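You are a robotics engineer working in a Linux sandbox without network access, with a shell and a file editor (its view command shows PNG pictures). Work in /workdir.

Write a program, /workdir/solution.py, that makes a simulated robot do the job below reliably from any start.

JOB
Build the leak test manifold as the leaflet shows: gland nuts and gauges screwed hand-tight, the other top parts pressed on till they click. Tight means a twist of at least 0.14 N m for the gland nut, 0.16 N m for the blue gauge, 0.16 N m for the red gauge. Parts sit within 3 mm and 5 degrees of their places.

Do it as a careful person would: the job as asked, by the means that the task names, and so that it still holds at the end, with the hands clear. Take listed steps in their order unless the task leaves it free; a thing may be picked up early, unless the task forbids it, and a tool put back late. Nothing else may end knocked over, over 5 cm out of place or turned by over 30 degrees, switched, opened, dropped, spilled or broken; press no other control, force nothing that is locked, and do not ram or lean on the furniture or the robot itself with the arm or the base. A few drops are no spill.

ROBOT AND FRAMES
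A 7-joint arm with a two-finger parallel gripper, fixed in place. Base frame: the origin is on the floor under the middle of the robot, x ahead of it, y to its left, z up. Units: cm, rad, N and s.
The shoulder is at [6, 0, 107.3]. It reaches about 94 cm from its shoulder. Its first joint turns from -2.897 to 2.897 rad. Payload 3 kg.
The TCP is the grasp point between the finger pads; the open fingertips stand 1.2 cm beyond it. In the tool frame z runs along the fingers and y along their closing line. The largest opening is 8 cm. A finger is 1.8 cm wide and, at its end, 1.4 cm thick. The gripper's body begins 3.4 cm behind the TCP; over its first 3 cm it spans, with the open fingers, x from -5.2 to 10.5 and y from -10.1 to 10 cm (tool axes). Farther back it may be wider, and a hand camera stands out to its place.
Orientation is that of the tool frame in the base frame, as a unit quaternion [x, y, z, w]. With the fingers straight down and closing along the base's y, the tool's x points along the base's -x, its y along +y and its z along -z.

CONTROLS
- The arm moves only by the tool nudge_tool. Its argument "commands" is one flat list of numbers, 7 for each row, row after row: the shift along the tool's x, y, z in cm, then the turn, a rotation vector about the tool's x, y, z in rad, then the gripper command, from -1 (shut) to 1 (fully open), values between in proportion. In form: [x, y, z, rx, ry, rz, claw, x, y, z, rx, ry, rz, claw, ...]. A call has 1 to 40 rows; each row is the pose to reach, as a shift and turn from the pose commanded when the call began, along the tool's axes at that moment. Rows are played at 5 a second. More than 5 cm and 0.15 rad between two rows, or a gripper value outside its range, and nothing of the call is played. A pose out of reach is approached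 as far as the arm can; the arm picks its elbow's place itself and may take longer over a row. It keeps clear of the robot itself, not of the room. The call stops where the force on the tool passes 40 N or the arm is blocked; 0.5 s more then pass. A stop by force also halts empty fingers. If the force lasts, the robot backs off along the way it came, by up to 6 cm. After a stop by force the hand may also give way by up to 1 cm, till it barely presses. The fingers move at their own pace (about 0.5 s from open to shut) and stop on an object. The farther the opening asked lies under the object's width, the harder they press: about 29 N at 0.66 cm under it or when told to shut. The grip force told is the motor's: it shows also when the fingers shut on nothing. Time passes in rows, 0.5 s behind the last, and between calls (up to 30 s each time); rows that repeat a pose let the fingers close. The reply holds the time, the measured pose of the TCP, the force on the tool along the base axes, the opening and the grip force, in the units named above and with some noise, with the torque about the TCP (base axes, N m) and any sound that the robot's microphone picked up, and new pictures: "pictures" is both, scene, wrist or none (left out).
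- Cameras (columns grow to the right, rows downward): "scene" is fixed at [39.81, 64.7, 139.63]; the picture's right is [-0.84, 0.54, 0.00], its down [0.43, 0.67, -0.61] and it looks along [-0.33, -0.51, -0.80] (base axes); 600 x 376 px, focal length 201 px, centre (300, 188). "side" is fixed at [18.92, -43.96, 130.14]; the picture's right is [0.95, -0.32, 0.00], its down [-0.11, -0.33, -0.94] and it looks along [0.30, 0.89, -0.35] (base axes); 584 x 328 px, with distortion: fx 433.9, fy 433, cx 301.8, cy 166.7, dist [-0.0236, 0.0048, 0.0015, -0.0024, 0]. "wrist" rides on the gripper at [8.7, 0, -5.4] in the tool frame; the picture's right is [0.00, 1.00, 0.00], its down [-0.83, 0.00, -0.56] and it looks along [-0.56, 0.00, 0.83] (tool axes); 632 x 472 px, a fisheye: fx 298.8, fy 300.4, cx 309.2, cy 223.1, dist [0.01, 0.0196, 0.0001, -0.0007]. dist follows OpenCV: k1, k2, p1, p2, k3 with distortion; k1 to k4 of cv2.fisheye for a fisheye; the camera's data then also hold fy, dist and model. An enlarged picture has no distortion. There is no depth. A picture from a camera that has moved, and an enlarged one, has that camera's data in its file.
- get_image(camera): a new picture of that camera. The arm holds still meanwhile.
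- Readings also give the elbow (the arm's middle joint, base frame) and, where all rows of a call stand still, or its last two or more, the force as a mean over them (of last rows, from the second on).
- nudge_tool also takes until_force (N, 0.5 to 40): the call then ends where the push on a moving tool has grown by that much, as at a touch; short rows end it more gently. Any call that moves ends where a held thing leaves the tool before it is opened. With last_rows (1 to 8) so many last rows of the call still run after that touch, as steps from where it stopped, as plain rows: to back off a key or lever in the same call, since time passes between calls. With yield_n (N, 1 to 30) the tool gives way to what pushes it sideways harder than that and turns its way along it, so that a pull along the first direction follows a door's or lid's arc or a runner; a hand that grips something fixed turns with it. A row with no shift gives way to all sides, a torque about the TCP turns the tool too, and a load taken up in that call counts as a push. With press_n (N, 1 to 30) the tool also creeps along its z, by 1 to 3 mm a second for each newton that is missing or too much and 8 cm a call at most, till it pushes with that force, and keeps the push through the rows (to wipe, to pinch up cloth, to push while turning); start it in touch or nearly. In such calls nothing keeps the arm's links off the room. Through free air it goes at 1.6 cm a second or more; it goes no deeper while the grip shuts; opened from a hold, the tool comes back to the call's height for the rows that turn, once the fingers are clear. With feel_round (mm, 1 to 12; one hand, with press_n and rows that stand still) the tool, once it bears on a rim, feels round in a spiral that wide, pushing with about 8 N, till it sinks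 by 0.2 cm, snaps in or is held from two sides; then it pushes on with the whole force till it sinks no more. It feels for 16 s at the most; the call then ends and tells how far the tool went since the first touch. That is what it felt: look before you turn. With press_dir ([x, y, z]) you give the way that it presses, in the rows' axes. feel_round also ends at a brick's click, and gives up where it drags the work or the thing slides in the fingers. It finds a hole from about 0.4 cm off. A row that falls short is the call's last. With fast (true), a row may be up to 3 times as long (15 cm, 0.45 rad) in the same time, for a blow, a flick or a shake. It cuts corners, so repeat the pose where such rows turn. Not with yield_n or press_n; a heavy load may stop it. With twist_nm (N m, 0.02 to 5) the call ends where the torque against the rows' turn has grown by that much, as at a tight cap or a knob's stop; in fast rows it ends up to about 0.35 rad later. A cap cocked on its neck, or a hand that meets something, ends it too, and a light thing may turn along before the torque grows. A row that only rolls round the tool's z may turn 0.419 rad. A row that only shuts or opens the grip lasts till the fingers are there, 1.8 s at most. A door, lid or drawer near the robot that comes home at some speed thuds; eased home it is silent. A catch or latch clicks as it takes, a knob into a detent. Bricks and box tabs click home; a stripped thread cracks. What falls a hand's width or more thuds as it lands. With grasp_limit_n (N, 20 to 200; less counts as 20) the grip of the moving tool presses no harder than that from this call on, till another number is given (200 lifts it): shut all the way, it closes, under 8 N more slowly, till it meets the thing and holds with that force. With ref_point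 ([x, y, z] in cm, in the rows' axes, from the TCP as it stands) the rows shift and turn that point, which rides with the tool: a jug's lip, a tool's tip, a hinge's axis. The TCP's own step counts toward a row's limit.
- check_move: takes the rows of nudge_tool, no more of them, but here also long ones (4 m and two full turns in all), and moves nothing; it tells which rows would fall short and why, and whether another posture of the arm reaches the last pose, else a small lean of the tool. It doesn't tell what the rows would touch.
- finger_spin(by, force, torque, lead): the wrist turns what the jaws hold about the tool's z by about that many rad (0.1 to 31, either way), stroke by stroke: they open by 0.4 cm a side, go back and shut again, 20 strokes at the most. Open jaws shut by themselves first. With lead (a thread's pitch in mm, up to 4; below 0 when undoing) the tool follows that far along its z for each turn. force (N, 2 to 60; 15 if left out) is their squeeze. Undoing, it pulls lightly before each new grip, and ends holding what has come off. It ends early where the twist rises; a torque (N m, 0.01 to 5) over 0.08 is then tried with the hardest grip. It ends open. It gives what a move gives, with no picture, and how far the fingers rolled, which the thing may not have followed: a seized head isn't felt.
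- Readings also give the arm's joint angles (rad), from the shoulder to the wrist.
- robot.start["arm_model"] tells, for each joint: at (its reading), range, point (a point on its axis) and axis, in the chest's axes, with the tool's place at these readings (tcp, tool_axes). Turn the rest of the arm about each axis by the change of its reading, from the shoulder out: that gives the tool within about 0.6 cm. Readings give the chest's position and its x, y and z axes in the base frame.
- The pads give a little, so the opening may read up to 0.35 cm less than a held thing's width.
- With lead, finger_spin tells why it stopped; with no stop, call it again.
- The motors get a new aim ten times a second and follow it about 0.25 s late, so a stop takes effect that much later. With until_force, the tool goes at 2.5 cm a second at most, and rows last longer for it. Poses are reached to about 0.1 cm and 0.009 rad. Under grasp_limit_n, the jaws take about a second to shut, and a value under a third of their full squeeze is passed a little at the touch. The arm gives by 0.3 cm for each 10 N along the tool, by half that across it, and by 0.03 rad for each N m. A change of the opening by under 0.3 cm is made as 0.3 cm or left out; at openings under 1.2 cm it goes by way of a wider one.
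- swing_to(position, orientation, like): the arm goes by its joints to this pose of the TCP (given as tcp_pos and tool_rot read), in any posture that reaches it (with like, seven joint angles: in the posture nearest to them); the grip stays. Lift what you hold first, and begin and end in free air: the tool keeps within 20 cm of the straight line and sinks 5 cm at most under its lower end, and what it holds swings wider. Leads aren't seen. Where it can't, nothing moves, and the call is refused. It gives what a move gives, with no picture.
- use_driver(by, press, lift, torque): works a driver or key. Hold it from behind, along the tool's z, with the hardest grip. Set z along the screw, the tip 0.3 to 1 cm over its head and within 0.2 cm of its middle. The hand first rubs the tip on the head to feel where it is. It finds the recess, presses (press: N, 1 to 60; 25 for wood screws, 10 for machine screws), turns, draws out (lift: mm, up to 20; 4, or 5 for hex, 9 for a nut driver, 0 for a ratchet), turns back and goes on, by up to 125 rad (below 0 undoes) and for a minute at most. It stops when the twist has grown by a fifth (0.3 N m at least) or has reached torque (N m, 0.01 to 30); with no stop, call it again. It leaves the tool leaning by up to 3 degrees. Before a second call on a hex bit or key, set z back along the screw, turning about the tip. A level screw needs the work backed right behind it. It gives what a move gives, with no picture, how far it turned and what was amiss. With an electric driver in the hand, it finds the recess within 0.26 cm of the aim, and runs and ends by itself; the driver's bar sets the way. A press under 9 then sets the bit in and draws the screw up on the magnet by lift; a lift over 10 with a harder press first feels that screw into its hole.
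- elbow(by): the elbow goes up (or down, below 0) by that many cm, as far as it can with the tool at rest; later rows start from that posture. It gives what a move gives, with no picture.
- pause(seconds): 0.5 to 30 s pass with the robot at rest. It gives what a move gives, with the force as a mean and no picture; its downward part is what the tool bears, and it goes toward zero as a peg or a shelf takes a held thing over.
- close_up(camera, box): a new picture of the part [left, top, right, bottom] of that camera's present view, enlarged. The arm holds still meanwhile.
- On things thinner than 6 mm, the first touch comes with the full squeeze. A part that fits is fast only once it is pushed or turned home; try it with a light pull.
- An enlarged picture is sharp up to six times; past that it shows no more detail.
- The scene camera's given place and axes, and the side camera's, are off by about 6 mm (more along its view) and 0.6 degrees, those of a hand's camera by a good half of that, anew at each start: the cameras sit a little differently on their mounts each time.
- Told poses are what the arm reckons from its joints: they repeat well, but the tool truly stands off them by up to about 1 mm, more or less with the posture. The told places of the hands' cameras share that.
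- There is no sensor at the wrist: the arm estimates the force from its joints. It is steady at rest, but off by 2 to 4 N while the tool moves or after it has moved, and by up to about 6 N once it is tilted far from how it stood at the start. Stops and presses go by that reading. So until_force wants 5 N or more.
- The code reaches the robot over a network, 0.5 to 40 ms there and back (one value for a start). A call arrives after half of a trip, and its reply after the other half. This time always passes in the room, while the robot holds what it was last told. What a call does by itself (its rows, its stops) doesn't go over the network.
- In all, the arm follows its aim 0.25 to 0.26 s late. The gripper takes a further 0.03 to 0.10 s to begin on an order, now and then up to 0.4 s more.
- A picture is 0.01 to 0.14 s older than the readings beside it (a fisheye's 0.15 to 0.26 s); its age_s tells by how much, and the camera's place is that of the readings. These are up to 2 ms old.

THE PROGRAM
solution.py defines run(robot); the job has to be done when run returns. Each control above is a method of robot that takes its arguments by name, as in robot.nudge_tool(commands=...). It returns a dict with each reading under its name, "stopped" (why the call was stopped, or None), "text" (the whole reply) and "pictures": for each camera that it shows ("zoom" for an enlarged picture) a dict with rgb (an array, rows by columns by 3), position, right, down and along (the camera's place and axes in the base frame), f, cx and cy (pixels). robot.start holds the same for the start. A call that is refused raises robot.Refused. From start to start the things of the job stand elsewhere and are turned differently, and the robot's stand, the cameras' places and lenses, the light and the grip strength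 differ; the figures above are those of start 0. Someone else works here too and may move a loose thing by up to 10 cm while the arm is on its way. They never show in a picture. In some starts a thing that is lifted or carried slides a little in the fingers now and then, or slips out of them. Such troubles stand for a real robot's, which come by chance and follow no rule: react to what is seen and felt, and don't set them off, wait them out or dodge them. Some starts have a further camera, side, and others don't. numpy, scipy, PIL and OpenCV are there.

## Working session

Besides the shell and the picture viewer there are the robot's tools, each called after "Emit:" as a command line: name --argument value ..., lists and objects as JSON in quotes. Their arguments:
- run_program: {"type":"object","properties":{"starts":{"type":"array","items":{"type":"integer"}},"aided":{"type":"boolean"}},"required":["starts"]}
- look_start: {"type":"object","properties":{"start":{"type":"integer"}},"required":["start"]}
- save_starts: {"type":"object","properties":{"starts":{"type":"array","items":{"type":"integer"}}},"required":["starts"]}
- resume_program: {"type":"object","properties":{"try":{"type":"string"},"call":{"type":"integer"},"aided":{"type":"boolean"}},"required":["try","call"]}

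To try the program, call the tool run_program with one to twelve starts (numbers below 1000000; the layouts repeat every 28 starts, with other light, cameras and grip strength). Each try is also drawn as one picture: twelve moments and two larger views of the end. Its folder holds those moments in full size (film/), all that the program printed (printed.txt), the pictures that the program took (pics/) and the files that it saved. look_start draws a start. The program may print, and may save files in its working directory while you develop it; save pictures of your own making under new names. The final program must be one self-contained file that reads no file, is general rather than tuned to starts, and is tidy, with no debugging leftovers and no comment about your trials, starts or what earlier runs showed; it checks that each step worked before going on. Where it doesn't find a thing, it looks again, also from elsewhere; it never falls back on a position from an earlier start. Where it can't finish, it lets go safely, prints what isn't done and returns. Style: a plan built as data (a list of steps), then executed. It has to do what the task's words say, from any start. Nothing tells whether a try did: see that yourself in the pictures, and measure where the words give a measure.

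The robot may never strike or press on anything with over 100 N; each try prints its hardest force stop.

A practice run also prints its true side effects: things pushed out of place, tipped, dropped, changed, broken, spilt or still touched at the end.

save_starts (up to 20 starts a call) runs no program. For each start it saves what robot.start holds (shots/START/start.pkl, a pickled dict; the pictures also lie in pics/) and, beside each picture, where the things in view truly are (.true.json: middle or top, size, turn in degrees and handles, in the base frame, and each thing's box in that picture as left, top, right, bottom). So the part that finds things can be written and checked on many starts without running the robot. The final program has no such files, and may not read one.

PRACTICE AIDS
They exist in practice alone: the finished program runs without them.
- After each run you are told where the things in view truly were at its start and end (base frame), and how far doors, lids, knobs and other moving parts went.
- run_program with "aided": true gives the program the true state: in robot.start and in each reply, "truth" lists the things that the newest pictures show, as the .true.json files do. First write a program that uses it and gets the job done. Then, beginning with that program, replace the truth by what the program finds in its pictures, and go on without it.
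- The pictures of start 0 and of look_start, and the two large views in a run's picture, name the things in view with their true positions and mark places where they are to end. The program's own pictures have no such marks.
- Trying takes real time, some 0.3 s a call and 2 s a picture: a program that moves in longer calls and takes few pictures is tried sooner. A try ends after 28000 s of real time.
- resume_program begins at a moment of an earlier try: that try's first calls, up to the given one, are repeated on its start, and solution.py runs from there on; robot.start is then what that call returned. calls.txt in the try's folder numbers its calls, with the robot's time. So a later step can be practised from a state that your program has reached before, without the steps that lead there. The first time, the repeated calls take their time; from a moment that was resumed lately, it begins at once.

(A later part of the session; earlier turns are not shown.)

```bash
cd /workdir && mkdir -p final && cp solution.py final/v2.py && sed -n 1,520p solution.py
```

```text
"""Builds the leak test manifold as its leaflet shows.

The hand's camera finds the manifold and the loose parts. PLAN lists the steps in the leaflet's order. For each, the
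part is taken from above (after being stood up, if need be), brought into its port by feel, fastened and checked.
Lengths are in cm. On the bench, u runs along the manifold toward the rack and v across it toward the leaflet.
"""
import re
from collections import namedtuple
from contextlib import suppress
from copy import copy
from functools import cached_property, lru_cache
from itertools import chain, islice, product

import cv2
import numpy as np
from scipy.optimize import least_squares
from scipy.spatial.transform import Rotation

UP = np.array([0.0, 0.0, 1.0])
LEVEL = np.eye(3)[:2]
BENCH = 84.0
MAT = BENCH + 0.2
PLATE = MAT + 4.4
TIP = 1.2


def unit(v):
    v = np.asarray(v, float)
    return v / np.maximum(np.linalg.norm(v, axis=-1, keepdims=True), 1e-9)


def dot(a, b):
    return np.sum(a * b, axis=-1)


def turn(vector):
    """Rotation matrix of a rotation vector."""
    return Rotation.from_rotvec(vector).as_matrix()


def heading(angle):
    return np.array([np.cos(angle), np.sin(angle), 0.0])


def bearing(vector):
    return np.arctan2(vector[1], vector[0])


def wrap(angle, period=2 * np.pi):
    return (angle + period / 2) % period - period / 2


def angle_between(a, b):
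    return np.arccos(np.clip(dot(unit(a), unit(b)), -1.0, 1.0))


def swing(a, b):
    """The shortest rotation vector that takes direction a to direction b."""
    return unit(np.cross(a, b)) * angle_between(a, b)


def axes_along(axis):
    """Axes of which the third is this one and the second is level."""
    side = unit(np.cross(UP, axis) + [0.0, 1e-6, 0.0])
    return np.stack([np.cross(side, axis), side, axis], -1)


def turn_size(a, b):
    """The angle between two orientations."""
    return np.arccos(np.clip((np.sum(a * b, axis=(-1, -2)) - 1) / 2, -1.0, 1.0))


def hand_down(yaw, lean=0.0):
    """Tool axes with the camera looking toward yaw; lean > 0 lifts the camera's side."""
    c, s = np.cos(yaw), np.sin(yaw)
    return np.array([[-c, -s, 0.0], [-s, c, 0.0], [0.0, 0.0, -1.0]]) @ turn([0.0, lean, 0.0])


def evened(picture, whole):
    """The picture at a usual exposure, if the whole view of its camera is very dark or very bright."""
    mean = whole["rgb"].mean()
    return dict(picture, rgb=cv2.convertScaleAbs(picture["rgb"], alpha=np.clip(mean, 105, 130) / mean))


class View:
    """A picture with its camera; mount corrects the told place of the hand's camera."""

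    def __init__(self, picture, mount=None):
        self.picture = picture
        self.rgb = picture["rgb"]
        self.set_mount(np.zeros(6) if mount is None else mount)

    def set_mount(self, mount):
        told = np.array([self.picture[k] for k in ("right", "down", "along")], float).T
        self.mount = mount
        self.origin = np.asarray(self.picture["position"], float) + told @ mount[:3]
        self.axes = told @ turn(mount[3:])

    @cached_property
    def shade(self):
        return cv2.GaussianBlur(self.rgb.astype(np.float32) + 12, (0, 0), 0.8)

    def pixel(self, point):
        """The size of a pixel at this point."""
        return max((point - self.origin) @ self.axes[:, 2], 1.0) / self.picture["f"]

    def shrunk(self, factor):
        size = np.maximum(np.round(np.array(self.rgb.shape[1::-1]) * min(factor, 1.0)), 2).astype(int)
        kx, ky = size / self.rgb.shape[1::-1]
        pic = self.picture
        return View(dict(pic, rgb=cv2.resize(self.rgb, tuple(size), interpolation=cv2.INTER_AREA),
                         f=pic["f"] * kx, fy=pic.get("fy", pic["f"]) * ky,
                         cx=(pic["cx"] + 0.5) * kx - 0.5, cy=(pic["cy"] + 0.5) * ky - 0.5), self.mount)

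    def slide(self, point, pixel, ways):
        """The point moved along two ways till it is seen at this pixel."""
        for _ in range(4):
            seen = self.project(point + np.vstack([np.zeros(3), 0.01 * ways]))
            point = point + np.linalg.lstsq((seen[1:] - seen[0]).T / 0.01, pixel - seen[0], rcond=None)[0] @ ways
        return point

    def project(self, points):
        pic = self.picture
        q = (np.asarray(points, float) - self.origin) @ self.axes
        depth = np.maximum(q[..., 2], 1e-3)
        x, y = q[..., 0] / depth, q[..., 1] / depth
        r2 = x * x + y * y
        if pic.get("model") == "fisheye":
            r = np.sqrt(r2) + 1e-9
            t = np.arctan(r)
            scale = t * np.polyval([*pic["dist"][::-1], 1.0], t * t) / r
            x, y = x * scale, y * scale
        elif "dist" in pic:
            k1, k2, p1, p2, k3 = pic["dist"]
            scale = np.polyval([k3, k2, k1, 1.0], np.minimum(r2, 2.0))
            x, y = (x * scale + 2 * p1 * x * y + p2 * (r2 + 2 * x * x),
                    y * scale + p1 * (r2 + 2 * y * y) + 2 * p2 * x * y)
        return np.stack([x * pic["f"] + pic["cx"], y * pic.get("fy", pic["f"]) + pic["cy"]], -1)

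    def sees(self, points, margin=1.0):
        pixels = self.project(points)
        size = np.array(self.rgb.shape[1::-1])
        ahead = unit(points - self.origin) @ self.axes[:, 2] > 0.35
        return ahead & np.all((pixels > margin) & (pixels < size - 1 - margin), axis=-1)


class Frame:
    """A place and a turn about the vertical."""

    def __init__(self, place, yaw):
        self.place, self.yaw, self.axes = np.array(place, float), yaw, turn(yaw * UP)

    def at(self, points):
        return self.place + np.asarray(points, float) @ self.axes.T

    def moved(self, change):
        return Frame(self.place + [change[0], change[1], 0.0], self.yaw + change[2])


# How much wider than a part the fingers open round it.
PLAY = 1.2


class Arm:
    """The robot's moves, given as poses of the TCP in the base frame."""

    def __init__(self, robot):
        self.robot = robot
        self.state = robot.start
        self.opening, self.clicked = 8.0, False
        self.mount = np.zeros(6)
        model = robot.start["arm_model"]
        points, axes = np.array(model["point"]), np.array(model["axis"])
        tool = np.array(model["tool_axes"]).T
        self.shoulder = points[0] + robot.start["chest position"]
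        self.upper = np.linalg.norm(points[3] - points[1])
        self.fore = np.linalg.norm(points[4] - points[3])
        self.length = self.upper + self.fore
        self.fore_skew = angle_between(points[4] - points[3], axes[4])
        wrist = (points[5] - model["tcp"]) @ tool
        self.hand_length, self.wrist_offset = -wrist[2], np.hypot(wrist[0], wrist[1])
        self.roll_zero = wrap(model["at"][6] - np.arctan2(-wrist[1], wrist[0]))
        self.ranges = np.array(model["range"])
        self.lens = robot.start["pictures"]["wrist"]
        camera = View(self.lens)
        self.camera_at = (camera.origin - self.position) @ tool
        self.camera_axes = tool.T @ camera.axes

    @property
    def position(self):
        return np.array(self.state["tcp_pos"], float)

    @property
    def axes(self):
        return Rotation.from_quat(self.state["tool_rot"]).as_matrix()

    def posture(self, position, axes):
        """Elbow-up posture for poses: elbow, wrist, stretch left, the wrist's bend, its forward part and its roll."""
        z = axes[..., 2]
        toward = unit((position - self.shoulder) * [1, 1, 0])
        fore_axis = unit(toward - UP)
        for _ in range(5):
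            # A wrist that is nearly straight stays untwisted, as the elbow takes over the sideways lean.
            straight = 1.2 * np.clip(1 - angle_between(fore_axis, z) / 0.9, 0, 1)[..., None]
            lead = fore_axis + straight * np.cross(z, np.cross(UP, toward))
            back = -unit(lead - dot(lead, z)[..., None] * z)
            wrist = position - self.hand_length * z + self.wrist_offset * back
            span = np.linalg.norm(wrist - self.shoulder, axis=-1)
            out = unit(wrist - self.shoulder)
            over = unit(UP - out[..., 2:] * out)
            cosine = (span ** 2 + self.fore ** 2 - self.upper ** 2) / (2 * span * self.fore)
            dip = np.arccos(np.clip(cosine, -1.0, 1.0))[..., None]
            elbow = wrist - self.fore * (np.cos(dip) * out - np.sin(dip) * over)
            fore_axis = np.cos(dip + self.fore_skew) * out - np.sin(dip + self.fore_skew) * over
        roll = self.roll_zero + np.arctan2(-dot(back, axes[..., 1]), dot(back, axes[..., 0]))
        middle, side = self.ranges[6].mean(), np.cross(out, over)
        forward, sideways = dot(z, np.cross(fore_axis, side)), dot(z, side)
        return dict(elbow=elbow, wrist=wrist, stretch=self.length - span, span=span,
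                    bend=angle_between(fore_axis, z), forward=forward + 0.3 * np.abs(sideways),
                    roll=middle + wrap(roll - middle))

    def strain(self, positions, axes):
        """How near poses are to the arm's limits, also on the way up from them: 0 at ease, infinite beyond them."""
        pose, (low, high) = self.posture(positions, axes), self.ranges[6]
        lifted = pose["wrist"] + np.maximum(PLATE + 9 - positions[..., 2:], 0) * UP
        spare = self.length - np.linalg.norm(lifted - self.shoulder, axis=-1)
        stretch = np.minimum(pose["stretch"] - 0.6, spare - 0.35)
        room = np.stack([stretch / 4.4, (pose["span"] - 21) / 8, (pose["forward"] + 0.2) / 0.6,
                         (2.25 - pose["bend"]) / 0.3, (pose["roll"] - low + 0.3) / 0.8,
                         (high + 0.3 - pose["roll"]) / 0.8], -1)
        return np.where(room.min(-1) < 0, np.inf, np.clip(1 - room, 0, 1) ** 2 @ [1, 3, 1, 1, 1, 1])

    def reaching(self, tips, axes):
        """The pose with the fingertips here and these axes, leant toward the shoulder as far as the reach asks."""
        pivot = unit(np.cross(tips - self.shoulder, UP))
        leant = np.array([turn(lean * pivot) @ axes for lean in np.arange(0.0, 0.5, 0.005)])
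        positions = tips - TIP * leant[:, :, 2]
        least = np.argmax(self.posture(positions, leant)["stretch"] > 0.85)
        return positions[least], leant[least]

    def path(self, start, goal, step):
        """Poses from start to goal; far goals are reached round the shoulder, with the wrist's roll in its range."""
        (p0, r0), (p1, r1) = start, goal
        lean = swing(r0[:, 2], r1[:, 2])
        rest = (turn(lean) @ r0).T @ r1
        spin = bearing(rest[:, 0])
        a, b = p0 - self.shoulder, p1 - self.shoulder
        sweep = wrap(bearing(b) - bearing(a))
        roll, reading = self.posture(p0, r0)["roll"], self.state["joint angles"][6]
        if abs(wrap(roll - reading)) < 0.8:
            roll = reading + wrap(roll - reading)
        if turn_size(r0, r1) > 0.3 or abs(sweep) > 0.3:
            spin += 2 * np.pi * np.round((self.posture(p1, r1)["roll"] - roll - sweep - spin) / (2 * np.pi))
        length = max(np.linalg.norm(b - a), abs(sweep) * max(np.hypot(*a[:2]), np.hypot(*b[:2])))
        count = int(np.ceil(max(length / step, np.hypot(np.linalg.norm(lean), spin) / 0.105, 1)))
        poses = []
        for t in np.arange(1, count + 1) / count:
            p = p0 + t * (p1 - p0)
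            if abs(sweep) > 0.3:
                radius = (1 - t) * np.hypot(*a[:2]) + t * np.hypot(*b[:2])
                p[:2] = (self.shoulder + radius * heading(bearing(a) + t * sweep))[:2]
            poses.append((p, turn(t * lean) @ r0 @ turn([0.0, 0.0, t * spin])))
        return poses

    def note(self, reply):
        self.state, heard = reply, str(reply.get("heard"))
        self.clicked = (self.clicked or "snap" in heard) and "pop" not in heard
        return reply["stopped"]

    def play(self, poses, **options):
        """Goes through these poses; tells why it stopped, if it did."""
        p0, r0 = self.position, self.axes
        rows = [[*((p - p0) @ r0), *Rotation.from_matrix(r0.T @ r).as_rotvec(), self.opening / 4 - 1] for p, r in poses]
        return self.note(self.robot.nudge_tool(commands=np.ravel(rows).tolist(), **options))

    def stay(self, rows, **options):
        return self.play([(self.position, self.axes)] * rows, **options)

    def move(self, position, axes=None, step=3.5, **options):
        """Goes to a pose; tells why it didn't get there, if so."""
        goal, misses = (position, self.axes if axes is None else axes), 0
        while misses < 3:
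            poses = self.path((self.position, self.axes), goal, step)
            rows = (poses + poses[-1:])[:28]
            if self.play(rows, **options):
                return self.state["stopped"]
            if np.linalg.norm(self.position - rows[-1][0]) > 0.6 or turn_size(self.axes, rows[-1][1]) > 0.04:
                misses += 1
            elif len(poses) < 28:
                return None
        return "the arm fell short"

    def settle(self, position, axes):
        """Takes out what is left of the way to a pose."""
        for _ in range(3):
            if np.linalg.norm(self.position - position) > 0.04 or turn_size(self.axes, axes) > 0.01:
                self.move(position, axes, 1.0)

    def set_jaws(self, opening):
        """Gives the opening that the fingers have reached."""
        self.opening = opening
        self.stay(3, grasp_limit_n=40)
        return self.state["width"]

    def press(self, rows, force, **options):
        """Pushes straight down, however the hand leans."""
        return self.stay(rows, press_n=force, press_dir=(-UP @ self.axes).tolist(), **options)

    def lift_elbow(self):
        return self.note(self.robot.elbow(by=10))

    def unwind(self, position, axes):
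        """Swings to a pose in the posture with the first joint turned toward it."""
        like = [bearing(position - self.shoulder), 0.0, 0.0, *self.state["joint angles"][3:]]
        orientation = Rotation.from_matrix(axes).as_quat()
        return self.note(self.robot.swing_to(position=position.tolist(), orientation=orientation.tolist(), like=like))

    def spin(self, angle, pitch, torque):
        """Turns what is between the fingers along a thread; gives how far they have turned, and why they stopped.

        The strokes make the elbow stray, so they go in short runs, and a cramped wrist is rolled back to its middle.
        """
        turned, way = 0.0, np.sign(angle)
        for _ in range(10):
            self.lift_elbow()
            by = way * min(abs(angle) - turned, 7.0)
            stopped = self.note(self.robot.finger_spin(by=by, lead=way * pitch, torque=torque))
            self.opening, turned = self.state["width"], turned + abs(self.state["fingers rolled"])
            cramped = "no room" in (stopped or "")
            if turned > abs(angle) - 0.5 or (stopped and not cramped):
                break
            if cramped:
                self.set_jaws(min(self.opening + PLAY, 8.0))
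                self.move(self.position, self.axes @ turn(-np.copysign(1.5, self.state["joint angles"][6]) * UP))
        return turned, stopped

    def camera(self):
        """The hand's camera where it is told to be now, without a picture."""
        axes = self.axes @ self.camera_axes
        return View(dict(self.lens, position=self.position + self.axes @ self.camera_at,
                         right=axes[:, 0], down=axes[:, 1], along=axes[:, 2]), self.mount)

    def look(self):
        return View(evened(self.robot.get_image(camera="wrist")["pictures"]["wrist"], self.lens), self.mount)

    def zoom(self, points):
        """An enlarged picture that holds these points."""
        lens = self.camera()
        pixels = lens.project(points).reshape(-1, 2)
        size = np.array(self.lens["rgb"].shape[1::-1])
        half = np.clip(np.ptp(pixels, axis=0).max() / 2 + 7, size[0] / 12, size[1] / 2 - 1)
        middle = np.clip((pixels.min(0) + pixels.max(0)) / 2, half, size - half)
        box = [int(round(v)) for v in (*(middle - half), *(middle + half))]
        picture = self.robot.close_up(camera="wrist", box=box)["pictures"]["zoom"]
        return View(dict(evened(picture, self.lens), lens=lens.picture), self.mount)


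def sample(image, pixels):
    """An image's values at an array of pixel positions."""
    flat = np.clip(pixels.reshape(-1, 2), -9, 9999).astype(np.float32)
    padded = np.resize(flat, (len(flat) // 1024 + 1, 1024, 2))
    values = cv2.remap(image, padded, None, cv2.INTER_LINEAR, borderMode=cv2.BORDER_REPLICATE)
    return values.reshape(-1, *image.shape[2:])[:len(flat)].reshape(pixels.shape[:-1] + image.shape[2:])


def band(value, low, high, soft):
    """1 between low and high, fading to 0 over soft."""
    return np.clip(np.minimum(value - low, high - value) / soft + 1.0, 0.0, 1.0)


def colour_classes(rgb):
    """How much each pixel looks like each material."""
    hue, sat, val = np.moveaxis(cv2.cvtColor(rgb.astype(np.float32) / 255, cv2.COLOR_RGB2HSV), -1, 0)
    hue = np.where(hue > 300, hue - 360, hue)
    return dict(mat=band(hue, 2, 28, 8) * band(sat, 0.22, 0.6, 0.1) * band(val, 0.1, 0.55, 0.1),
                wood=band(hue, 22, 60, 6) * band(sat, 0.26, 0.62, 0.1) * band(val, 0.6, 1, 0.12),
                blue=band(hue, 195, 235, 15) * band(sat, 0.6, 1, 0.2) * band(val, 0.1, 1, 0.05),
                plain=band(sat, 0, 0.2, 0.12))


def ground_grid(centre, half, step, height):
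    ticks = np.arange(-half, half + step / 2, step)
    x, y = np.meshgrid(centre[0] + ticks, centre[1] + ticks, indexing="ij")
    return np.stack([x, y, np.full_like(x, height)], -1)


def box_kernel(half, yaw, step, size):
    grid = ground_grid((0, 0), size, step, 0) @ turn([0, 0, yaw])
    return band(grid[..., :2], np.negative(half), half, step).prod(-1).astype(np.float32)


def spot_manifold(views, centre, half, step):
    """The place that looks most like a grey block with a blue foot on the brown mat: score, place, yaw."""
    grid = ground_grid(centre, half, step, BENCH + 2.0)
    maps = []
    for view in views:
        seen = view.sees(grid)
        classes = colour_classes(sample(view.rgb, view.project(grid)))
        maps.append({name: (value * seen).astype(np.float32) for name, value in classes.items()})
    best = (-np.inf, None, None)
    for yaw in np.arange(0, np.pi, step / 12):
        inner, foot, outer = (box_kernel(h, yaw, step, 24) for h in ((11.5, 3.5), (15.5, 7.0), (21.0, 11.0)))
        inner, foot, outer = (k / k.sum() for k in (inner, foot - inner, outer - foot))
        score = 0.0
        for m in maps:
            plate, blue, mat = (cv2.filter2D(image, -1, kernel, borderType=cv2.BORDER_CONSTANT) for image, kernel in (
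                (m["plain"] + m["blue"] / 2 - m["mat"] - m["wood"], inner), (m["blue"], foot), (m["mat"], outer)))
            score = score + np.maximum(plate, 0) * np.sqrt(np.clip(blue, 0, 0.25)) * np.maximum(mat, 0)
        at = np.unravel_index(score.argmax(), score.shape)
        best = max(best, (score[at], grid[at], yaw), key=lambda found: found[0])
    return best


class Solid:
    """A box with three half sizes, or a cylinder round its third axis with two."""

    def __init__(self, centre, axes, half):
        self.centre, self.axes, self.half = np.asarray(centre, float), axes, np.asarray(half, float)
        self.extent = np.abs(axes) @ self.half[[0, -2, -1]]

    def skin(self, margin=0.0):
        """Points on the solid's edges, grown by a margin."""
        half = self.half + margin
        if len(half) == 2:
            points = np.vstack([circle(UP * side * half[1], half[0], 16)[:, 0] for side in (-1, 1)])
        else:
            points = lattice(*np.c_[-half, half], 6.0)
        return self.centre + points @ self.axes.T

    def inside(self, points):
        """How far points are within a level box's outline, seen from above."""
        return (self.half[:2] - np.abs((points - self.centre) @ self.axes)[..., :2]).min(-1)

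    def gap(self, points):
        q = np.abs((points - self.centre) @ self.axes)
        if len(self.half) == 2:
            q = np.stack([np.hypot(q[..., 0], q[..., 1]), q[..., 2]], -1)
        q = q - self.half
        return np.linalg.norm(np.maximum(q, 0), axis=-1) + np.minimum(q.max(-1), 0)


def gap_to(solids, points, cap=3.0):
    """Each point's distance to the nearest solid, counted up to cap."""
    flat = points.reshape(-1, 3)
    gaps = np.full(len(flat), cap)
    x, y, z = np.ascontiguousarray(flat.T)
    firsts, lasts = (np.array([solid.centre + way * (solid.extent + cap) for solid in solids]) for way in (-1, 1))
    for k in np.flatnonzero(np.all((firsts < [x.max(), y.max(), z.max()]) & (lasts > [x.min(), y.min(), z.min()]), 1)):
        first, last = firsts[k], lasts[k]
        near = np.flatnonzero((z < last[2]) & (x > first[0]) & (x < last[0]) & (y > first[1]) & (y < last[1]))
        if len(near):
            gaps[near] = np.minimum(gaps[near], solids[k].gap(flat[near]))
    return gaps.reshape(points.shape[:-1])


def lattice(xs, ys, zs, step):
    """Points on the faces of a box."""
    ticks = [np.linspace(a, b, int(np.ceil(abs(b - a) / step)) + 1) for a, b in (xs, ys, zs)]
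    points = np.stack(np.meshgrid(*ticks), -1).reshape(-1, 3)
    return points[np.any(np.isclose(points, points.min(0)) | np.isclose(points, points.max(0)), axis=1)]


HAND_BODY = np.vstack([lattice((-2.2, 2.2), (-10.2, 10.2), (-3.4, -3.4), 0.9),
                       lattice((-2.8, 2.8), (-10.2, 10.2), (-10.5, -6.0), 2.8),
                       lattice((-5.2, -2.9), (-3.0, 3.0), (-4.7, -4.7), 1.2),
                       lattice((-5.2, -5.2), (-3.0, 3.0), (-8.5, -6.0), 1.5),
                       lattice((-1.3, 1.3), (-1.4, 1.4), (-1.2, 1.2), 1.4) @ turn([0, 0.59, 0]) + [9.6, 0, -6.7],
                       lattice((4.0, 7.0), (-1.4, 1.4), (-6.5, -6.5), 1.5)])
FINGER = np.vstack([lattice((-0.9, 0.9), (0.0, 1.4), (0.0, TIP), 0.6),
                    lattice((-0.9, 0.9), (0.0, 1.6), (-0.7, -0.7), 0.9),
                    lattice((-1.0, 1.0), (0.3, 2.1), (-1.5, -1.5), 1.0),
                    lattice((-1.1, 1.1), (0.8, 2.6), (-2.4, -2.4), 1.1)])
HAND_CORNERS = np.array([(-5.2, 3.0, -4.7), (2.2, 10.2, -3.4), (-2.2, 10.2, -3.4),
                         (9.85, 1.4, -5.0), (11.35, 1.4, -7.0)])


def fingers(opening):
    """Points on the fingers, for one opening or for several."""
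    one = FINGER + np.multiply.outer(opening, [[0.0, 0.5, 0.0]])
    return np.concatenate([one, one * [1, -1, 1]], -2)


def placed(points, positions, axes):
    """Points of the tool frame at each of some poses."""
    return positions[:, None] + points @ np.swapaxes(axes, 1, 2)


def circle(centre, radius, count=32):
    """A level circle as pairs of close points, which give its place and direction."""
    angles = np.linspace(0, 2 * np.pi, count, endpoint=False)[:, None] + [0.0, 0.01]
    return np.asarray(centre, float) + radius * np.stack([np.cos(angles), np.sin(angles), 0 * angles], -1)


def outline(corners, count=24):
    """A polygon's sides as pairs of close points."""
    corners = np.asarray(corners, float)
    along = (np.linspace(0.08, 0.92, count)[:, None] + [0.0, 0.001])[..., None]
    return np.concatenate([a + along * (b - a) for a, b in zip(corners, np.roll(corners, 1, 0))])


def rectangle(u, v, height=0.0):
    return np.array([[-u, -v, height], [u, -v, height], [u, v, height], [-u, v, height]])


def edge_strength(view, blur):
    slopes = [cv2.Sobel(np.log(view.shade), -1, dx, 1 - dx, scale=0.125) for dx in (0, 1)]
    return cv2.GaussianBlur(np.minimum(np.linalg.norm(np.dstack(slopes), axis=-1) / 0.15, 1.0), (0, 0), blur)


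def find_edges(view, curve, reach):
    """For each point of a curve the nearest strong edge across it: pixel, normal and weight."""
    pixels = view.project(curve)
    normals = unit(pixels[:, 1] - pixels[:, 0])[:, ::-1] * [1, -1]
    steps = np.arange(-reach - 1, reach + 1.01, 0.5)
    profile = sample(view.shade, pixels[:, :1] + steps[:, None] * normals[:, None])
    slope = np.linalg.norm((profile[:, 2:] - profile[:, :-2]) / profile.mean(1, keepdims=True), axis=-1)
    peaks = slope[:, 1:-1] * (slope[:, 1:-1] >= np.maximum(slope[:, 2:], slope[:, :-2]))
    best = (np.sqrt(peaks) * np.exp(-0.5 * (steps[2:-2] / reach) ** 2)).argmax(1)
    rows = np.arange(len(best))
    before, top, after = (slope[rows, best + k] for k in range(3))
```

Emit:
run_program --starts '[4032,4033,4035,4036,4037,4041,4051,4052]'

```text
start 4032: the program ran to its end; ended at 1382 s after 599 calls; force stops 0; side effects: none; picture: runs/047_start4032/film.png
truly, at the start (base frame, cm): valve seat middle [39.3, 29.7, 84.8], turned -33.0 degrees; valve spindle middle [41.4, 23.0, 85.9], turned -52.0 degrees; valve seat middle [42.2, 40.1, 84.8], turned 101.0 degrees; valve spindle middle [43.2, 30.3, 85.9], turned -176.0 degrees; valve seat middle [38.9, 35.5, 84.8], turned -112.0 degrees; valve spindle middle [41.0, 51.4, 85.9], turned 91.0 degrees; gauze strainer middle [46.7, 46.5, 85.3], turned 13.0 degrees; gland nut middle [47.8, 29.8, 84.9], turned -47.0 degrees; gland nut middle [47.0, 55.0, 84.9], turned -91.0 degrees; gland nut middle [46.2, 22.5, 84.9], turned -120.0 degrees; sight ring middle [47.3, 62.5, 84.9], turned -175.0 degrees; safety vent middle [61.3, 19.2, 84.9], turned 47.0 degrees; blue gauge middle [40.0, 14.7, 86.4], turned 130.0 degrees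; red gauge middle [59.8, 7.2, 86.4], turned -16.0 degrees; blue coupler middle [65.4, 58.5, 85.4], turned -47.0 degrees; red coupler middle [67.7, 42.2, 85.6], turned 48.0 degrees
truly, at the end (base frame, cm): valve seat middle [56.7, 28.0, 87.4], turned -44.0 degrees; valve spindle middle [56.7, 37.0, 89.7], turned -51.0 degrees; valve seat middle [56.7, 37.0, 87.4], turned 96.0 degrees; valve spindle middle [56.7, 28.0, 89.7], turned -176.0 degrees; valve seat middle [56.7, 46.0, 87.4], turned -120.0 degrees; valve spindle middle [56.7, 46.0, 89.7], turned 91.0 degrees; gauze strainer middle [62.3, 37.0, 87.9], turned 13.0 degrees; gland nut middle [56.7, 46.0, 89.3], turned -53.0 degrees; gland nut middle [56.7, 28.0, 89.3], turned -91.0 degrees; gland nut middle [56.7, 37.0, 89.3], turned -113.0 degrees; sight ring middle [62.3, 37.0, 89.3], turned -174.0 degrees; safety vent middle [56.7, 32.5, 89.6], turned 25.0 degrees; blue gauge middle [62.3, 42.8, 89.9], turned 149.0 degrees; red gauge middle [62.3, 31.2, 89.9], turned 1.0 degrees; blue coupler middle [62.3, 48.3, 90.9], turned 119.0 degrees; red coupler middle [62.3, 25.7, 90.9], turned -76.0 degrees
The manifold is built.

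start 4033: the program ran to its end; ended at 1435 s after 648 calls; force stops 0; side effects: none; picture: runs/047_start4033/film.png
truly, at the start (base frame, cm): valve seat middle [47.6, 17.8, 84.8], turned -129.0 degrees; valve spindle middle [37.0, 18.4, 85.9], turned 33.0 degrees; valve seat middle [28.2, 31.8, 84.8], turned -167.0 degrees; valve spindle middle [51.2, 16.6, 85.9], turned 141.0 degrees; valve seat middle [34.2, 38.5, 84.8], turned -63.0 degrees; valve spindle middle [45.3, 12.3, 85.9], turned 135.0 degrees; gauze strainer middle [21.7, 46.5, 85.2], turned -97.0 degrees; gland nut middle [29.0, 42.4, 84.9], turned 39.0 degrees; gland nut middle [35.8, 51.8, 84.9], turned 158.0 degrees; gland nut middle [33.0, 46.2, 84.9], turned 40.0 degrees; sight ring middle [40.3, 22.1, 84.9], turned 13.0 degrees; safety vent middle [54.0, 13.7, 84.9], turned 139.0 degrees; blue gauge middle [74.8, 15.6, 86.4], turned -48.0 degrees; red gauge middle [58.8, 0.5, 86.4], turned -31.0 degrees; blue coupler middle [46.6, 24.9, 85.4], turned -67.0 degrees; red coupler middle [34.4, 27.6, 85.5], turned 24.0 degrees
truly, at the end (base frame, cm): valve seat middle [49.3, 30.9, 87.4], turned -130.0 degrees; valve spindle middle [42.9, 37.3, 89.7], turned 30.0 degrees; valve seat middle [55.6, 24.6, 87.4], turned -168.0 degrees; valve spindle middle [55.7, 24.5, 89.7], turned 142.0 degrees; valve seat middle [42.9, 37.3, 87.4], turned -61.0 degrees; valve spindle middle [49.3, 30.9, 89.7], turned 136.0 degrees; gauze strainer middle [53.2, 34.9, 87.9], turned -92.0 degrees; gland nut middle [55.6, 24.5, 89.3], turned 39.0 degrees; gland nut middle [49.3, 30.9, 89.3], turned 158.0 degrees; gland nut middle [42.9, 37.3, 89.3], turned 39.0 degrees; sight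 ring middle [53.2, 34.9, 89.3], turned 12.0 degrees; safety vent middle [52.5, 27.7, 89.6], turned 81.0 degrees; blue gauge middle [49.1, 39.0, 89.9], turned -40.0 degrees; red gauge middle [57.3, 30.8, 89.9], turned -26.0 degrees; blue coupler middle [45.3, 42.9, 90.9], turned -58.0 degrees; red coupler middle [61.2, 26.9, 90.9], turned 164.0 degrees
The manifold is built.

start 4035: the program ran to its end; ended at 1446 s after 656 calls; force stops 0; side effects: none; picture: runs/047_start4035/film.png
truly, at the start (base frame, cm): valve seat middle [-0.3, 55.6, 84.8], turned -86.0 degrees; valve spindle middle [23.5, 59.2, 85.9], turned -31.0 degrees; valve seat middle [-3.1, 75.2, 84.8], turned -51.0 degrees; valve spindle middle [27.9, 40.3, 85.9], turned -151.0 degrees; valve seat middle [5.7, 49.7, 84.8], turned 48.0 degrees; valve spindle middle [7.6, 43.0, 85.9], turned -148.0 degrees; gauze strainer middle [-11.3, 58.1, 85.3], turned 136.0 degrees; gland nut middle [-13.3, 66.1, 84.9], turned 10.0 degrees; gland nut middle [3.1, 46.7, 84.9], turned -57.0 degrees; gland nut middle [15.0, 66.6, 84.9], turned 169.0 degrees; sight ring middle [-3.9, 67.2, 84.9], turned 7.0 degrees; safety vent middle [28.2, 53.1, 84.9], turned 160.0 degrees; blue gauge middle [38.4, 44.8, 86.4], turned -73.0 degrees; red gauge middle [21.1, 22.8, 86.4], turned 160.0 degrees; blue coupler middle [-6.0, 59.5, 85.4], turned 106.0 degrees; red coupler middle [-3.6, 47.3, 85.5], turned -129.0 degrees
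truly, at the end (base frame, cm): valve seat middle [13.9, 52.2, 87.4], turned -70.0 degrees; valve spindle middle [13.9, 52.1, 89.7], turned -31.0 degrees; valve seat middle [20.3, 45.8, 87.4], turned -62.0 degrees; valve seat middle [7.6, 58.5, 87.4], turned 48.0 degrees; valve spindle middle [20.3, 45.7, 89.7], turned -146.0 degrees; gauze strainer middle [17.9, 56.1, 87.9], turned 136.0 degrees; gland nut middle [7.6, 58.5, 89.3], turned 1.0 degrees; gland nut middle [20.3, 45.7, 89.3], turned -57.0 degrees; gland nut middle [13.9, 52.1, 89.3], turned 171.0 degrees; sight ring middle [17.9, 56.1, 89.3], turned -24.0 degrees; safety vent middle [17.1, 48.9, 89.6], turned 112.0 degrees; blue gauge middle [13.8, 60.2, 89.9], turned -66.0 degrees; red gauge middle [22.0, 52.0, 89.9], turned 86.0 degrees; blue coupler middle [9.9, 64.1, 90.9], turned -129.0 degrees; red coupler middle [25.9, 48.1, 90.9], turned -161.0 degrees; blue handwheel middle [7.6, 58.5, 91.0], turned -28.0 degrees
Setback: the sight ring has slipped out
Setback: something is in the way
Setback: the red coupler has slipped out
The manifold is built.

start 4036: the program ran to its end; ended at 1476 s after 652 calls; force stops 0; side effects: none; picture: runs/047_start4036/film.png
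truly, at the start (base frame, cm): valve spindle middle [56.4, 44.8, 85.9], turned 137.0 degrees; valve seat middle [57.3, 36.4, 84.8], turned -5.0 degrees; valve spindle middle [57.6, 19.8, 85.9], turned -142.0 degrees; valve seat middle [57.3, 50.9, 84.8], turned 41.0 degrees; valve spindle middle [64.6, 13.5, 85.9], turned -47.0 degrees; gauze strainer middle [48.9, 30.3, 85.3], turned 30.0 degrees; gland nut middle [63.1, 56.3, 84.9], turned -79.0 degrees; gland nut middle [52.0, 18.7, 84.9], turned 124.0 degrees; gland nut middle [59.7, 15.3, 84.9], turned 104.0 degrees; sight ring middle [52.6, 54.8, 84.9], turned -7.0 degrees; safety vent middle [54.1, 25.5, 84.9], turned -40.0 degrees; blue gauge middle [72.4, 15.0, 86.4], turned -76.0 degrees; red gauge middle [51.2, 6.9, 86.4], turned 117.0 degrees; blue coupler middle [71.6, 59.6, 85.4], turned 12.0 degrees; red coupler middle [55.7, 41.1, 85.5], turned 9.0 degrees; blue handwheel middle [59.6, 25.9, 85.2], turned 155.0 degrees
truly, at the end (base frame, cm): valve spindle middle [66.7, 32.0, 89.7], turned 136.0 degrees; valve spindle middle [66.7, 23.0, 89.7], turned -142.0 degrees; valve seat middle [66.7, 41.0, 87.4], turned 48.0 degrees; valve spindle middle [66.7, 41.0, 89.7], turned -45.0 degrees; gauze strainer middle [72.3, 32.0, 87.9], turned 30.0 degrees; gland nut middle [66.7, 32.0, 89.3], turned -102.0 degrees; gland nut middle [66.7, 23.0, 89.3], turned 126.0 degrees; gland nut middle [66.7, 41.0, 89.3], turned 102.0 degrees; sight ring middle [72.3, 32.0, 89.3], turned -13.0 degrees; safety vent middle [66.7, 27.5, 89.6], turned -2.0 degrees; blue gauge middle [72.3, 37.8, 89.9], turned -70.0 degrees; red gauge middle [72.3, 26.2, 89.9], turned 125.0 degrees; blue coupler middle [72.3, 43.3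, 90.9], turned 141.0 degrees; red coupler middle [72.3, 20.7, 90.9], turned 92.0 degrees; blue handwheel middle [66.7, 41.0, 91.0], turned 167.0 degrees; yellow handwheel middle [66.7, 32.0, 91.0], turned 172.0 degrees
Setback: the fingers have missed the blue handwheel
The manifold is built.

start 4037: the program ran to its end; ended at 1548 s after 679 calls; force stops 0; side effects: none; picture: runs/047_start4037/film.png
truly, at the start (base frame, cm): valve seat middle [63.5, 55.5, 84.8], turned 149.0 degrees; valve spindle middle [42.9, 16.9, 85.9], turned 24.0 degrees; valve seat middle [57.3, 56.5, 84.8], turned 3.0 degrees; valve spindle middle [50.9, 3.8, 84.6], turned 166.0 degrees; valve seat middle [68.1, 27.0, 84.8], turned 36.0 degrees; valve spindle middle [48.8, 34.6, 85.9], turned -135.0 degrees; gauze strainer middle [68.8, 45.5, 85.3], turned 47.0 degrees; gland nut middle [46.7, 62.2, 84.9], turned 76.0 degrees; gland nut middle [45.0, 42.0, 84.9], turned -35.0 degrees; gland nut middle [40.0, 55.4, 84.9], turned 32.0 degrees; sight ring middle [51.0, 55.8, 84.9], turned -94.0 degrees; safety vent middle [38.9, 40.1, 84.9], turned -66.0 degrees; blue gauge middle [44.3, 8.2, 86.4], turned 16.0 degrees; red gauge middle [54.2, 12.5, 87.1], turned -90.0 degrees; blue coupler middle [45.9, 55.4, 85.4], turned 100.0 degrees; red coupler middle [59.4, 66.5, 85.5], turned -139.0 degrees
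truly, at the end (base frame, cm): valve seat middle [56.7, 37.0, 87.4], turned 154.0 degrees; valve spindle middle [56.7, 37.0, 89.7], turned 36.0 degrees; valve seat middle [56.7, 28.0, 87.4], turned -7.0 degrees; valve spindle middle [56.7, 28.0, 89.7], turned -63.0 degrees; valve spindle middle [56.7, 46.0, 89.7], turned -125.0 degrees; gauze strainer middle [62.3, 37.0, 87.9], turned 49.0 degrees; gland nut middle [56.7, 46.0, 89.3], turned 80.0 degrees; gland nut middle [56.7, 37.0, 89.3], turned -29.0 degrees; gland nut middle [56.7, 28.0, 89.3], turned 31.0 degrees; sight ring middle [62.3, 37.0, 89.3], turned -94.0 degrees; safety vent middle [56.7, 32.5, 89.6], turned 86.0 degrees; blue gauge middle [62.3, 42.8, 89.9], turned -27.0 degrees; red gauge middle [62.3, 31.2, 89.9], turned -82.0 degrees; blue coupler middle [62.3, 48.3, 90.9], turned 149.0 degrees; red coupler middle [62.3, 25.7, 90.9], turned 112.0 degrees; blue handwheel middle [56.7, 46.0, 91.0], turned 82.0 degrees
Setback: the valve seat has slipped out
Setback: the valve spindle has slipped out
The manifold is built.

start 4041: the program ran to its end; ended at 58 s after 76 calls; force stops 0; side effects: none; picture: runs/047_start4041/film.png
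truly, at the start (base frame, cm): valve seat middle [8.0, 50.1, 84.8], turned 81.0 degrees; valve spindle middle [-2.5, 62.5, 85.9], turned -25.0 degrees; valve seat middle [0.2, 53.4, 84.8], turned -29.0 degrees; valve spindle middle [25.3, 31.8, 85.9], turned -76.0 degrees; valve seat middle [16.6, 48.2, 84.8], turned -44.0 degrees; valve spindle middle [19.6, 51.8, 85.9], turned 88.0 degrees; gauze strainer middle [-8.0, 63.4, 85.3], turned 13.0 degrees; gland nut middle [4.0, 66.7, 84.9], turned -75.0 degrees; gland nut middle [21.5, 73.0, 84.9], turned 72.0 degrees; gland nut middle [-3.7, 75.9, 84.9], turned 130.0 degrees; sight ring middle [-4.4, 68.0, 84.9], turned -41.0 degrees; safety vent middle [26.3, 70.0, 84.9], turned 160.0 degrees; blue gauge middle [34.9, 55.6, 86.4], turned -52.0 degrees; red gauge middle [44.5, 44.5, 86.6], turned 46.0 degrees; blue coupler middle [3.6, 75.3, 85.4], turned 66.0 degrees; red coupler middle [3.6, 58.6, 85.5], turned -79.0 degrees
truly, at the end (base frame, cm): valve seat middle [8.0, 50.1, 84.8], turned 81.0 degrees; valve spindle middle [-2.5, 62.5, 85.9], turned -25.0 degrees; valve seat middle [0.2, 53.4, 84.8], turned -29.0 degrees; valve spindle middle [25.3, 31.8, 85.9], turned -76.0 degrees; valve seat middle [16.6, 48.2, 84.8], turned -44.0 degrees; valve spindle middle [19.6, 51.8, 85.9], turned 88.0 degrees; gauze strainer middle [-8.0, 63.4, 85.3], turned 13.0 degrees; gland nut middle [4.0, 66.7, 84.9], turned -75.0 degrees; gland nut middle [21.5, 73.0, 84.9], turned 72.0 degrees; gland nut middle [-3.7, 75.9, 84.9], turned 130.0 degrees; sight ring middle [-4.4, 68.0, 84.9], turned -41.0 degrees; safety vent middle [26.3, 70.0, 84.9], turned 160.0 degrees; blue gauge middle [34.9, 55.6, 86.4], turned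 -52.0 degrees; red gauge middle [44.5, 44.5, 86.6], turned 46.0 degrees; blue coupler middle [3.6, 75.3, 85.4], turned 66.0 degrees; red coupler middle [3.6, 58.6, 85.5], turned -79.0 degrees
Setback: it found no way there; nothing moved
Setback: it found no way there; nothing moved
Setback: it found no way there; nothing moved
Setback: it found no way there; nothing moved
Setback: it found no way there; nothing moved
Setback: it found no way there; nothing moved
Setback: it found no way there; nothing moved
Setback: it found no way there; nothing moved
Setback: it found no way there; nothing moved
Setback: it found no way there; nothing moved
Not done, as there were too many setbacks: valve seat, valve seat, valve seat, valve spindle, valve spindle, valve spindle, gland nut, gland nut, gland nut, gauze strainer, safety vent, sight ring, blue gauge, red gauge, blue coupler, red coupler, blue handwheel, yellow handwheel, red handwheel

start 4051: the program ran to its end; ended at 1514 s after 691 calls; force stops 0; side effects: none; picture: runs/047_start4051/film.png
truly, at the start (base frame, cm): valve seat middle [45.2, 63.9, 84.8], turned -146.0 degrees; valve spindle middle [38.5, 36.9, 85.9], turned 116.0 degrees; valve seat middle [52.1, 41.1, 84.8], turned 168.0 degrees; valve spindle middle [49.2, 44.5, 85.9], turned 78.0 degrees; valve seat middle [66.1, 62.5, 84.8], turned 167.0 degrees; valve spindle middle [40.9, 65.7, 85.9], turned -86.0 degrees; gauze strainer middle [53.3, 69.9, 85.3], turned -33.0 degrees; gland nut middle [42.5, 44.4, 84.9], turned -132.0 degrees; gland nut middle [49.8, 58.7, 84.9], turned -17.0 degrees; gland nut middle [59.4, 63.4, 84.9], turned 178.0 degrees; sight ring middle [67.0, 56.4, 84.9], turned -27.0 degrees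; safety vent middle [67.5, 33.0, 84.9], turned -81.0 degrees; blue gauge middle [62.6, 15.7, 86.4], turned -169.0 degrees; red gauge middle [46.5, 30.3, 86.4], turned -29.0 degrees; blue coupler middle [42.3, 49.5, 85.4], turned 171.0 degrees; red coupler middle [48.9, 49.2, 85.5], turned -157.0 degrees
truly, at the end (base frame, cm): valve seat middle [56.7, 33.0, 87.4], turned -152.0 degrees; valve spindle middle [56.7, 42.0, 89.7], turned 120.0 degrees; valve seat middle [56.7, 51.0, 87.4], turned 174.0 degrees; valve spindle middle [56.7, 51.0, 89.7], turned 76.0 degrees; valve seat middle [56.7, 42.0, 87.4], turned 156.0 degrees; valve spindle middle [56.7, 33.0, 89.7], turned -81.0 degrees; gauze strainer middle [62.3, 42.0, 87.9], turned -69.0 degrees; gland nut middle [56.7, 51.0, 89.3], turned -139.0 degrees; gland nut middle [56.7, 33.0, 89.3], turned -17.0 degrees; gland nut middle [56.7, 42.0, 89.3], turned 73.0 degrees; sight ring middle [62.3, 42.0, 89.3], turned -29.0 degrees; safety vent middle [56.7, 37.5, 89.6], turned 51.0 degrees; blue gauge middle [62.3, 47.8, 89.9], turned -163.0 degrees; red gauge middle [62.3, 36.2, 89.9], turned -23.0 degrees; blue coupler middle [62.3, 53.3, 90.9], turned 149.0 degrees; red coupler middle [62.3, 30.7, 90.9], turned 101.0 degrees
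The manifold is built.

start 4052: the program ran to its end; ended at 1646 s after 772 calls; force stops 0; side effects: none; picture: runs/047_start4052/film.png
truly, at the start (base frame, cm): valve seat middle [41.5, 51.6, 84.8], turned -96.0 degrees; valve spindle middle [54.5, 67.1, 85.9], turned 127.0 degrees; valve seat middle [60.7, 62.8, 84.8], turned -26.0 degrees; valve spindle middle [42.9, 30.2, 85.9], turned 152.0 degrees; valve seat middle [55.0, 61.9, 84.8], turned 125.0 degrees; valve spindle middle [63.8, 41.0, 85.9], turned 78.0 degrees; gauze strainer middle [43.6, 55.2, 85.3], turned -117.0 degrees; gland nut middle [44.6, 45.3, 84.9], turned -167.0 degrees; gland nut middle [38.6, 66.1, 84.9], turned 39.0 degrees; gland nut middle [45.2, 72.2, 84.9], turned -13.0 degrees; sight ring middle [37.8, 45.8, 84.9], turned -132.0 degrees; safety vent middle [59.1, 9.9, 84.7], turned 94.0 degrees; blue gauge middle [36.3, 35.3, 86.4], turned -112.0 degrees; red gauge middle [55.4, 24.6, 86.0], turned 35.0 degrees; blue coupler middle [31.9, 53.0, 85.4], turned 134.0 degrees; red coupler middle [49.1, 62.7, 85.5], turned -8.0 degrees
truly, at the end (base frame, cm): valve seat middle [51.7, 51.0, 87.4], turned -92.0 degrees; valve spindle middle [51.7, 33.0, 89.7], turned -131.0 degrees; valve seat middle [51.7, 33.0, 87.4], turned -39.0 degrees; valve spindle middle [51.7, 51.0, 89.7], turned 164.0 degrees; valve seat middle [51.7, 42.0, 87.4], turned 129.0 degrees; valve spindle middle [51.7, 42.0, 89.7], turned 77.0 degrees; gauze strainer middle [57.3, 42.0, 87.9], turned -109.0 degrees; gland nut middle [51.7, 42.0, 89.3], turned -174.0 degrees; gland nut middle [51.7, 51.0, 89.3], turned 43.0 degrees; gland nut middle [51.7, 33.0, 89.3],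 turned -18.0 degrees; sight ring middle [57.3, 42.0, 89.3], turned -128.0 degrees; safety vent middle [51.7, 37.5, 89.6], turned -85.0 degrees; blue gauge middle [57.3, 47.8, 89.9], turned -116.0 degrees; red gauge middle [57.3, 36.2, 89.9], turned 96.0 degrees; blue coupler middle [57.3, 53.3, 90.9], turned -133.0 degrees; red coupler middle [57.3, 30.7, 90.9], turned -32.0 degrees
Setback: the valve spindle doesn't go in
Setback: the valve spindle has slipped out
Setback: the sight ring has slipped out
Setback: the red gauge has shifted in the fingers
Setback: the red gauge has slipped out
Setback: the blue coupler has slipped out
The manifold is built.
```

```bash
cd /workdir && cat runs/047_start4041/calls.txt | cut -c1-220 | head -90; ls runs/047_start4041
```

```text
1 3.2 s nudge_tool
2 3.9 s nudge_tool
3 4.6 s nudge_tool
4 4.7 s get_image
5 6.3 s close_up
6 6.4 s close_up
7 8.6 s nudge_tool
8 9.3 s nudge_tool
9 10.1 s nudge_tool
10 10.8 s nudge_tool
11 11.6 s nudge_tool
12 12.3 s nudge_tool
13 13.7 s nudge_tool
14 14.4 s nudge_tool
15 15.1 s nudge_tool
16 15.9 s nudge_tool
17 16.6 s nudge_tool
18 17.4 s nudge_tool
19 18.7 s nudge_tool
20 19.4 s nudge_tool
21 20.2 s nudge_tool
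22 21.0 s nudge_tool
23 21.7 s nudge_tool
24 22.4 s nudge_tool
25 23.8 s nudge_tool
26 24.5 s nudge_tool
27 25.2 s nudge_tool
28 26.0 s nudge_tool
29 26.7 s nudge_tool
30 27.5 s nudge_tool
31 28.9 s nudge_tool
32 29.6 s nudge_tool
33 30.3 s nudge_tool
34 31.1 s nudge_tool
35 31.8 s nudge_tool
36 32.6 s nudge_tool
37 33.9 s nudge_tool
38 34.7 s nudge_tool
39 35.4 s nudge_tool
40 36.2 s nudge_tool
41 36.9 s nudge_tool
42 37.7 s nudge_tool
43 39.0 s nudge_tool
44 39.8 s nudge_tool
45 40.5 s nudge_tool
46 41.3 s nudge_tool
47 42.0 s nudge_tool
48 42.7 s nudge_tool
49 44.1 s nudge_tool
50 44.9 s nudge_tool
51 45.6 s nudge_tool
52 46.4 s nudge_tool
53 47.1 s nudge_tool
54 47.9 s nudge_tool
55 49.3 s nudge_tool
56 50.0 s nudge_tool
57 50.8 s nudge_tool
58 51.5 s nudge_tool
59 52.3 s nudge_tool
60 53.0 s nudge_tool
61 54.4 s nudge_tool
62 55.1 s nudge_tool
63 55.9 s nudge_tool
64 56.6 s nudge_tool
65 57.4 s nudge_tool
66 58.1 s nudge_tool
calls.txt
film
film.png
pics
printed.txt
solution.py
```

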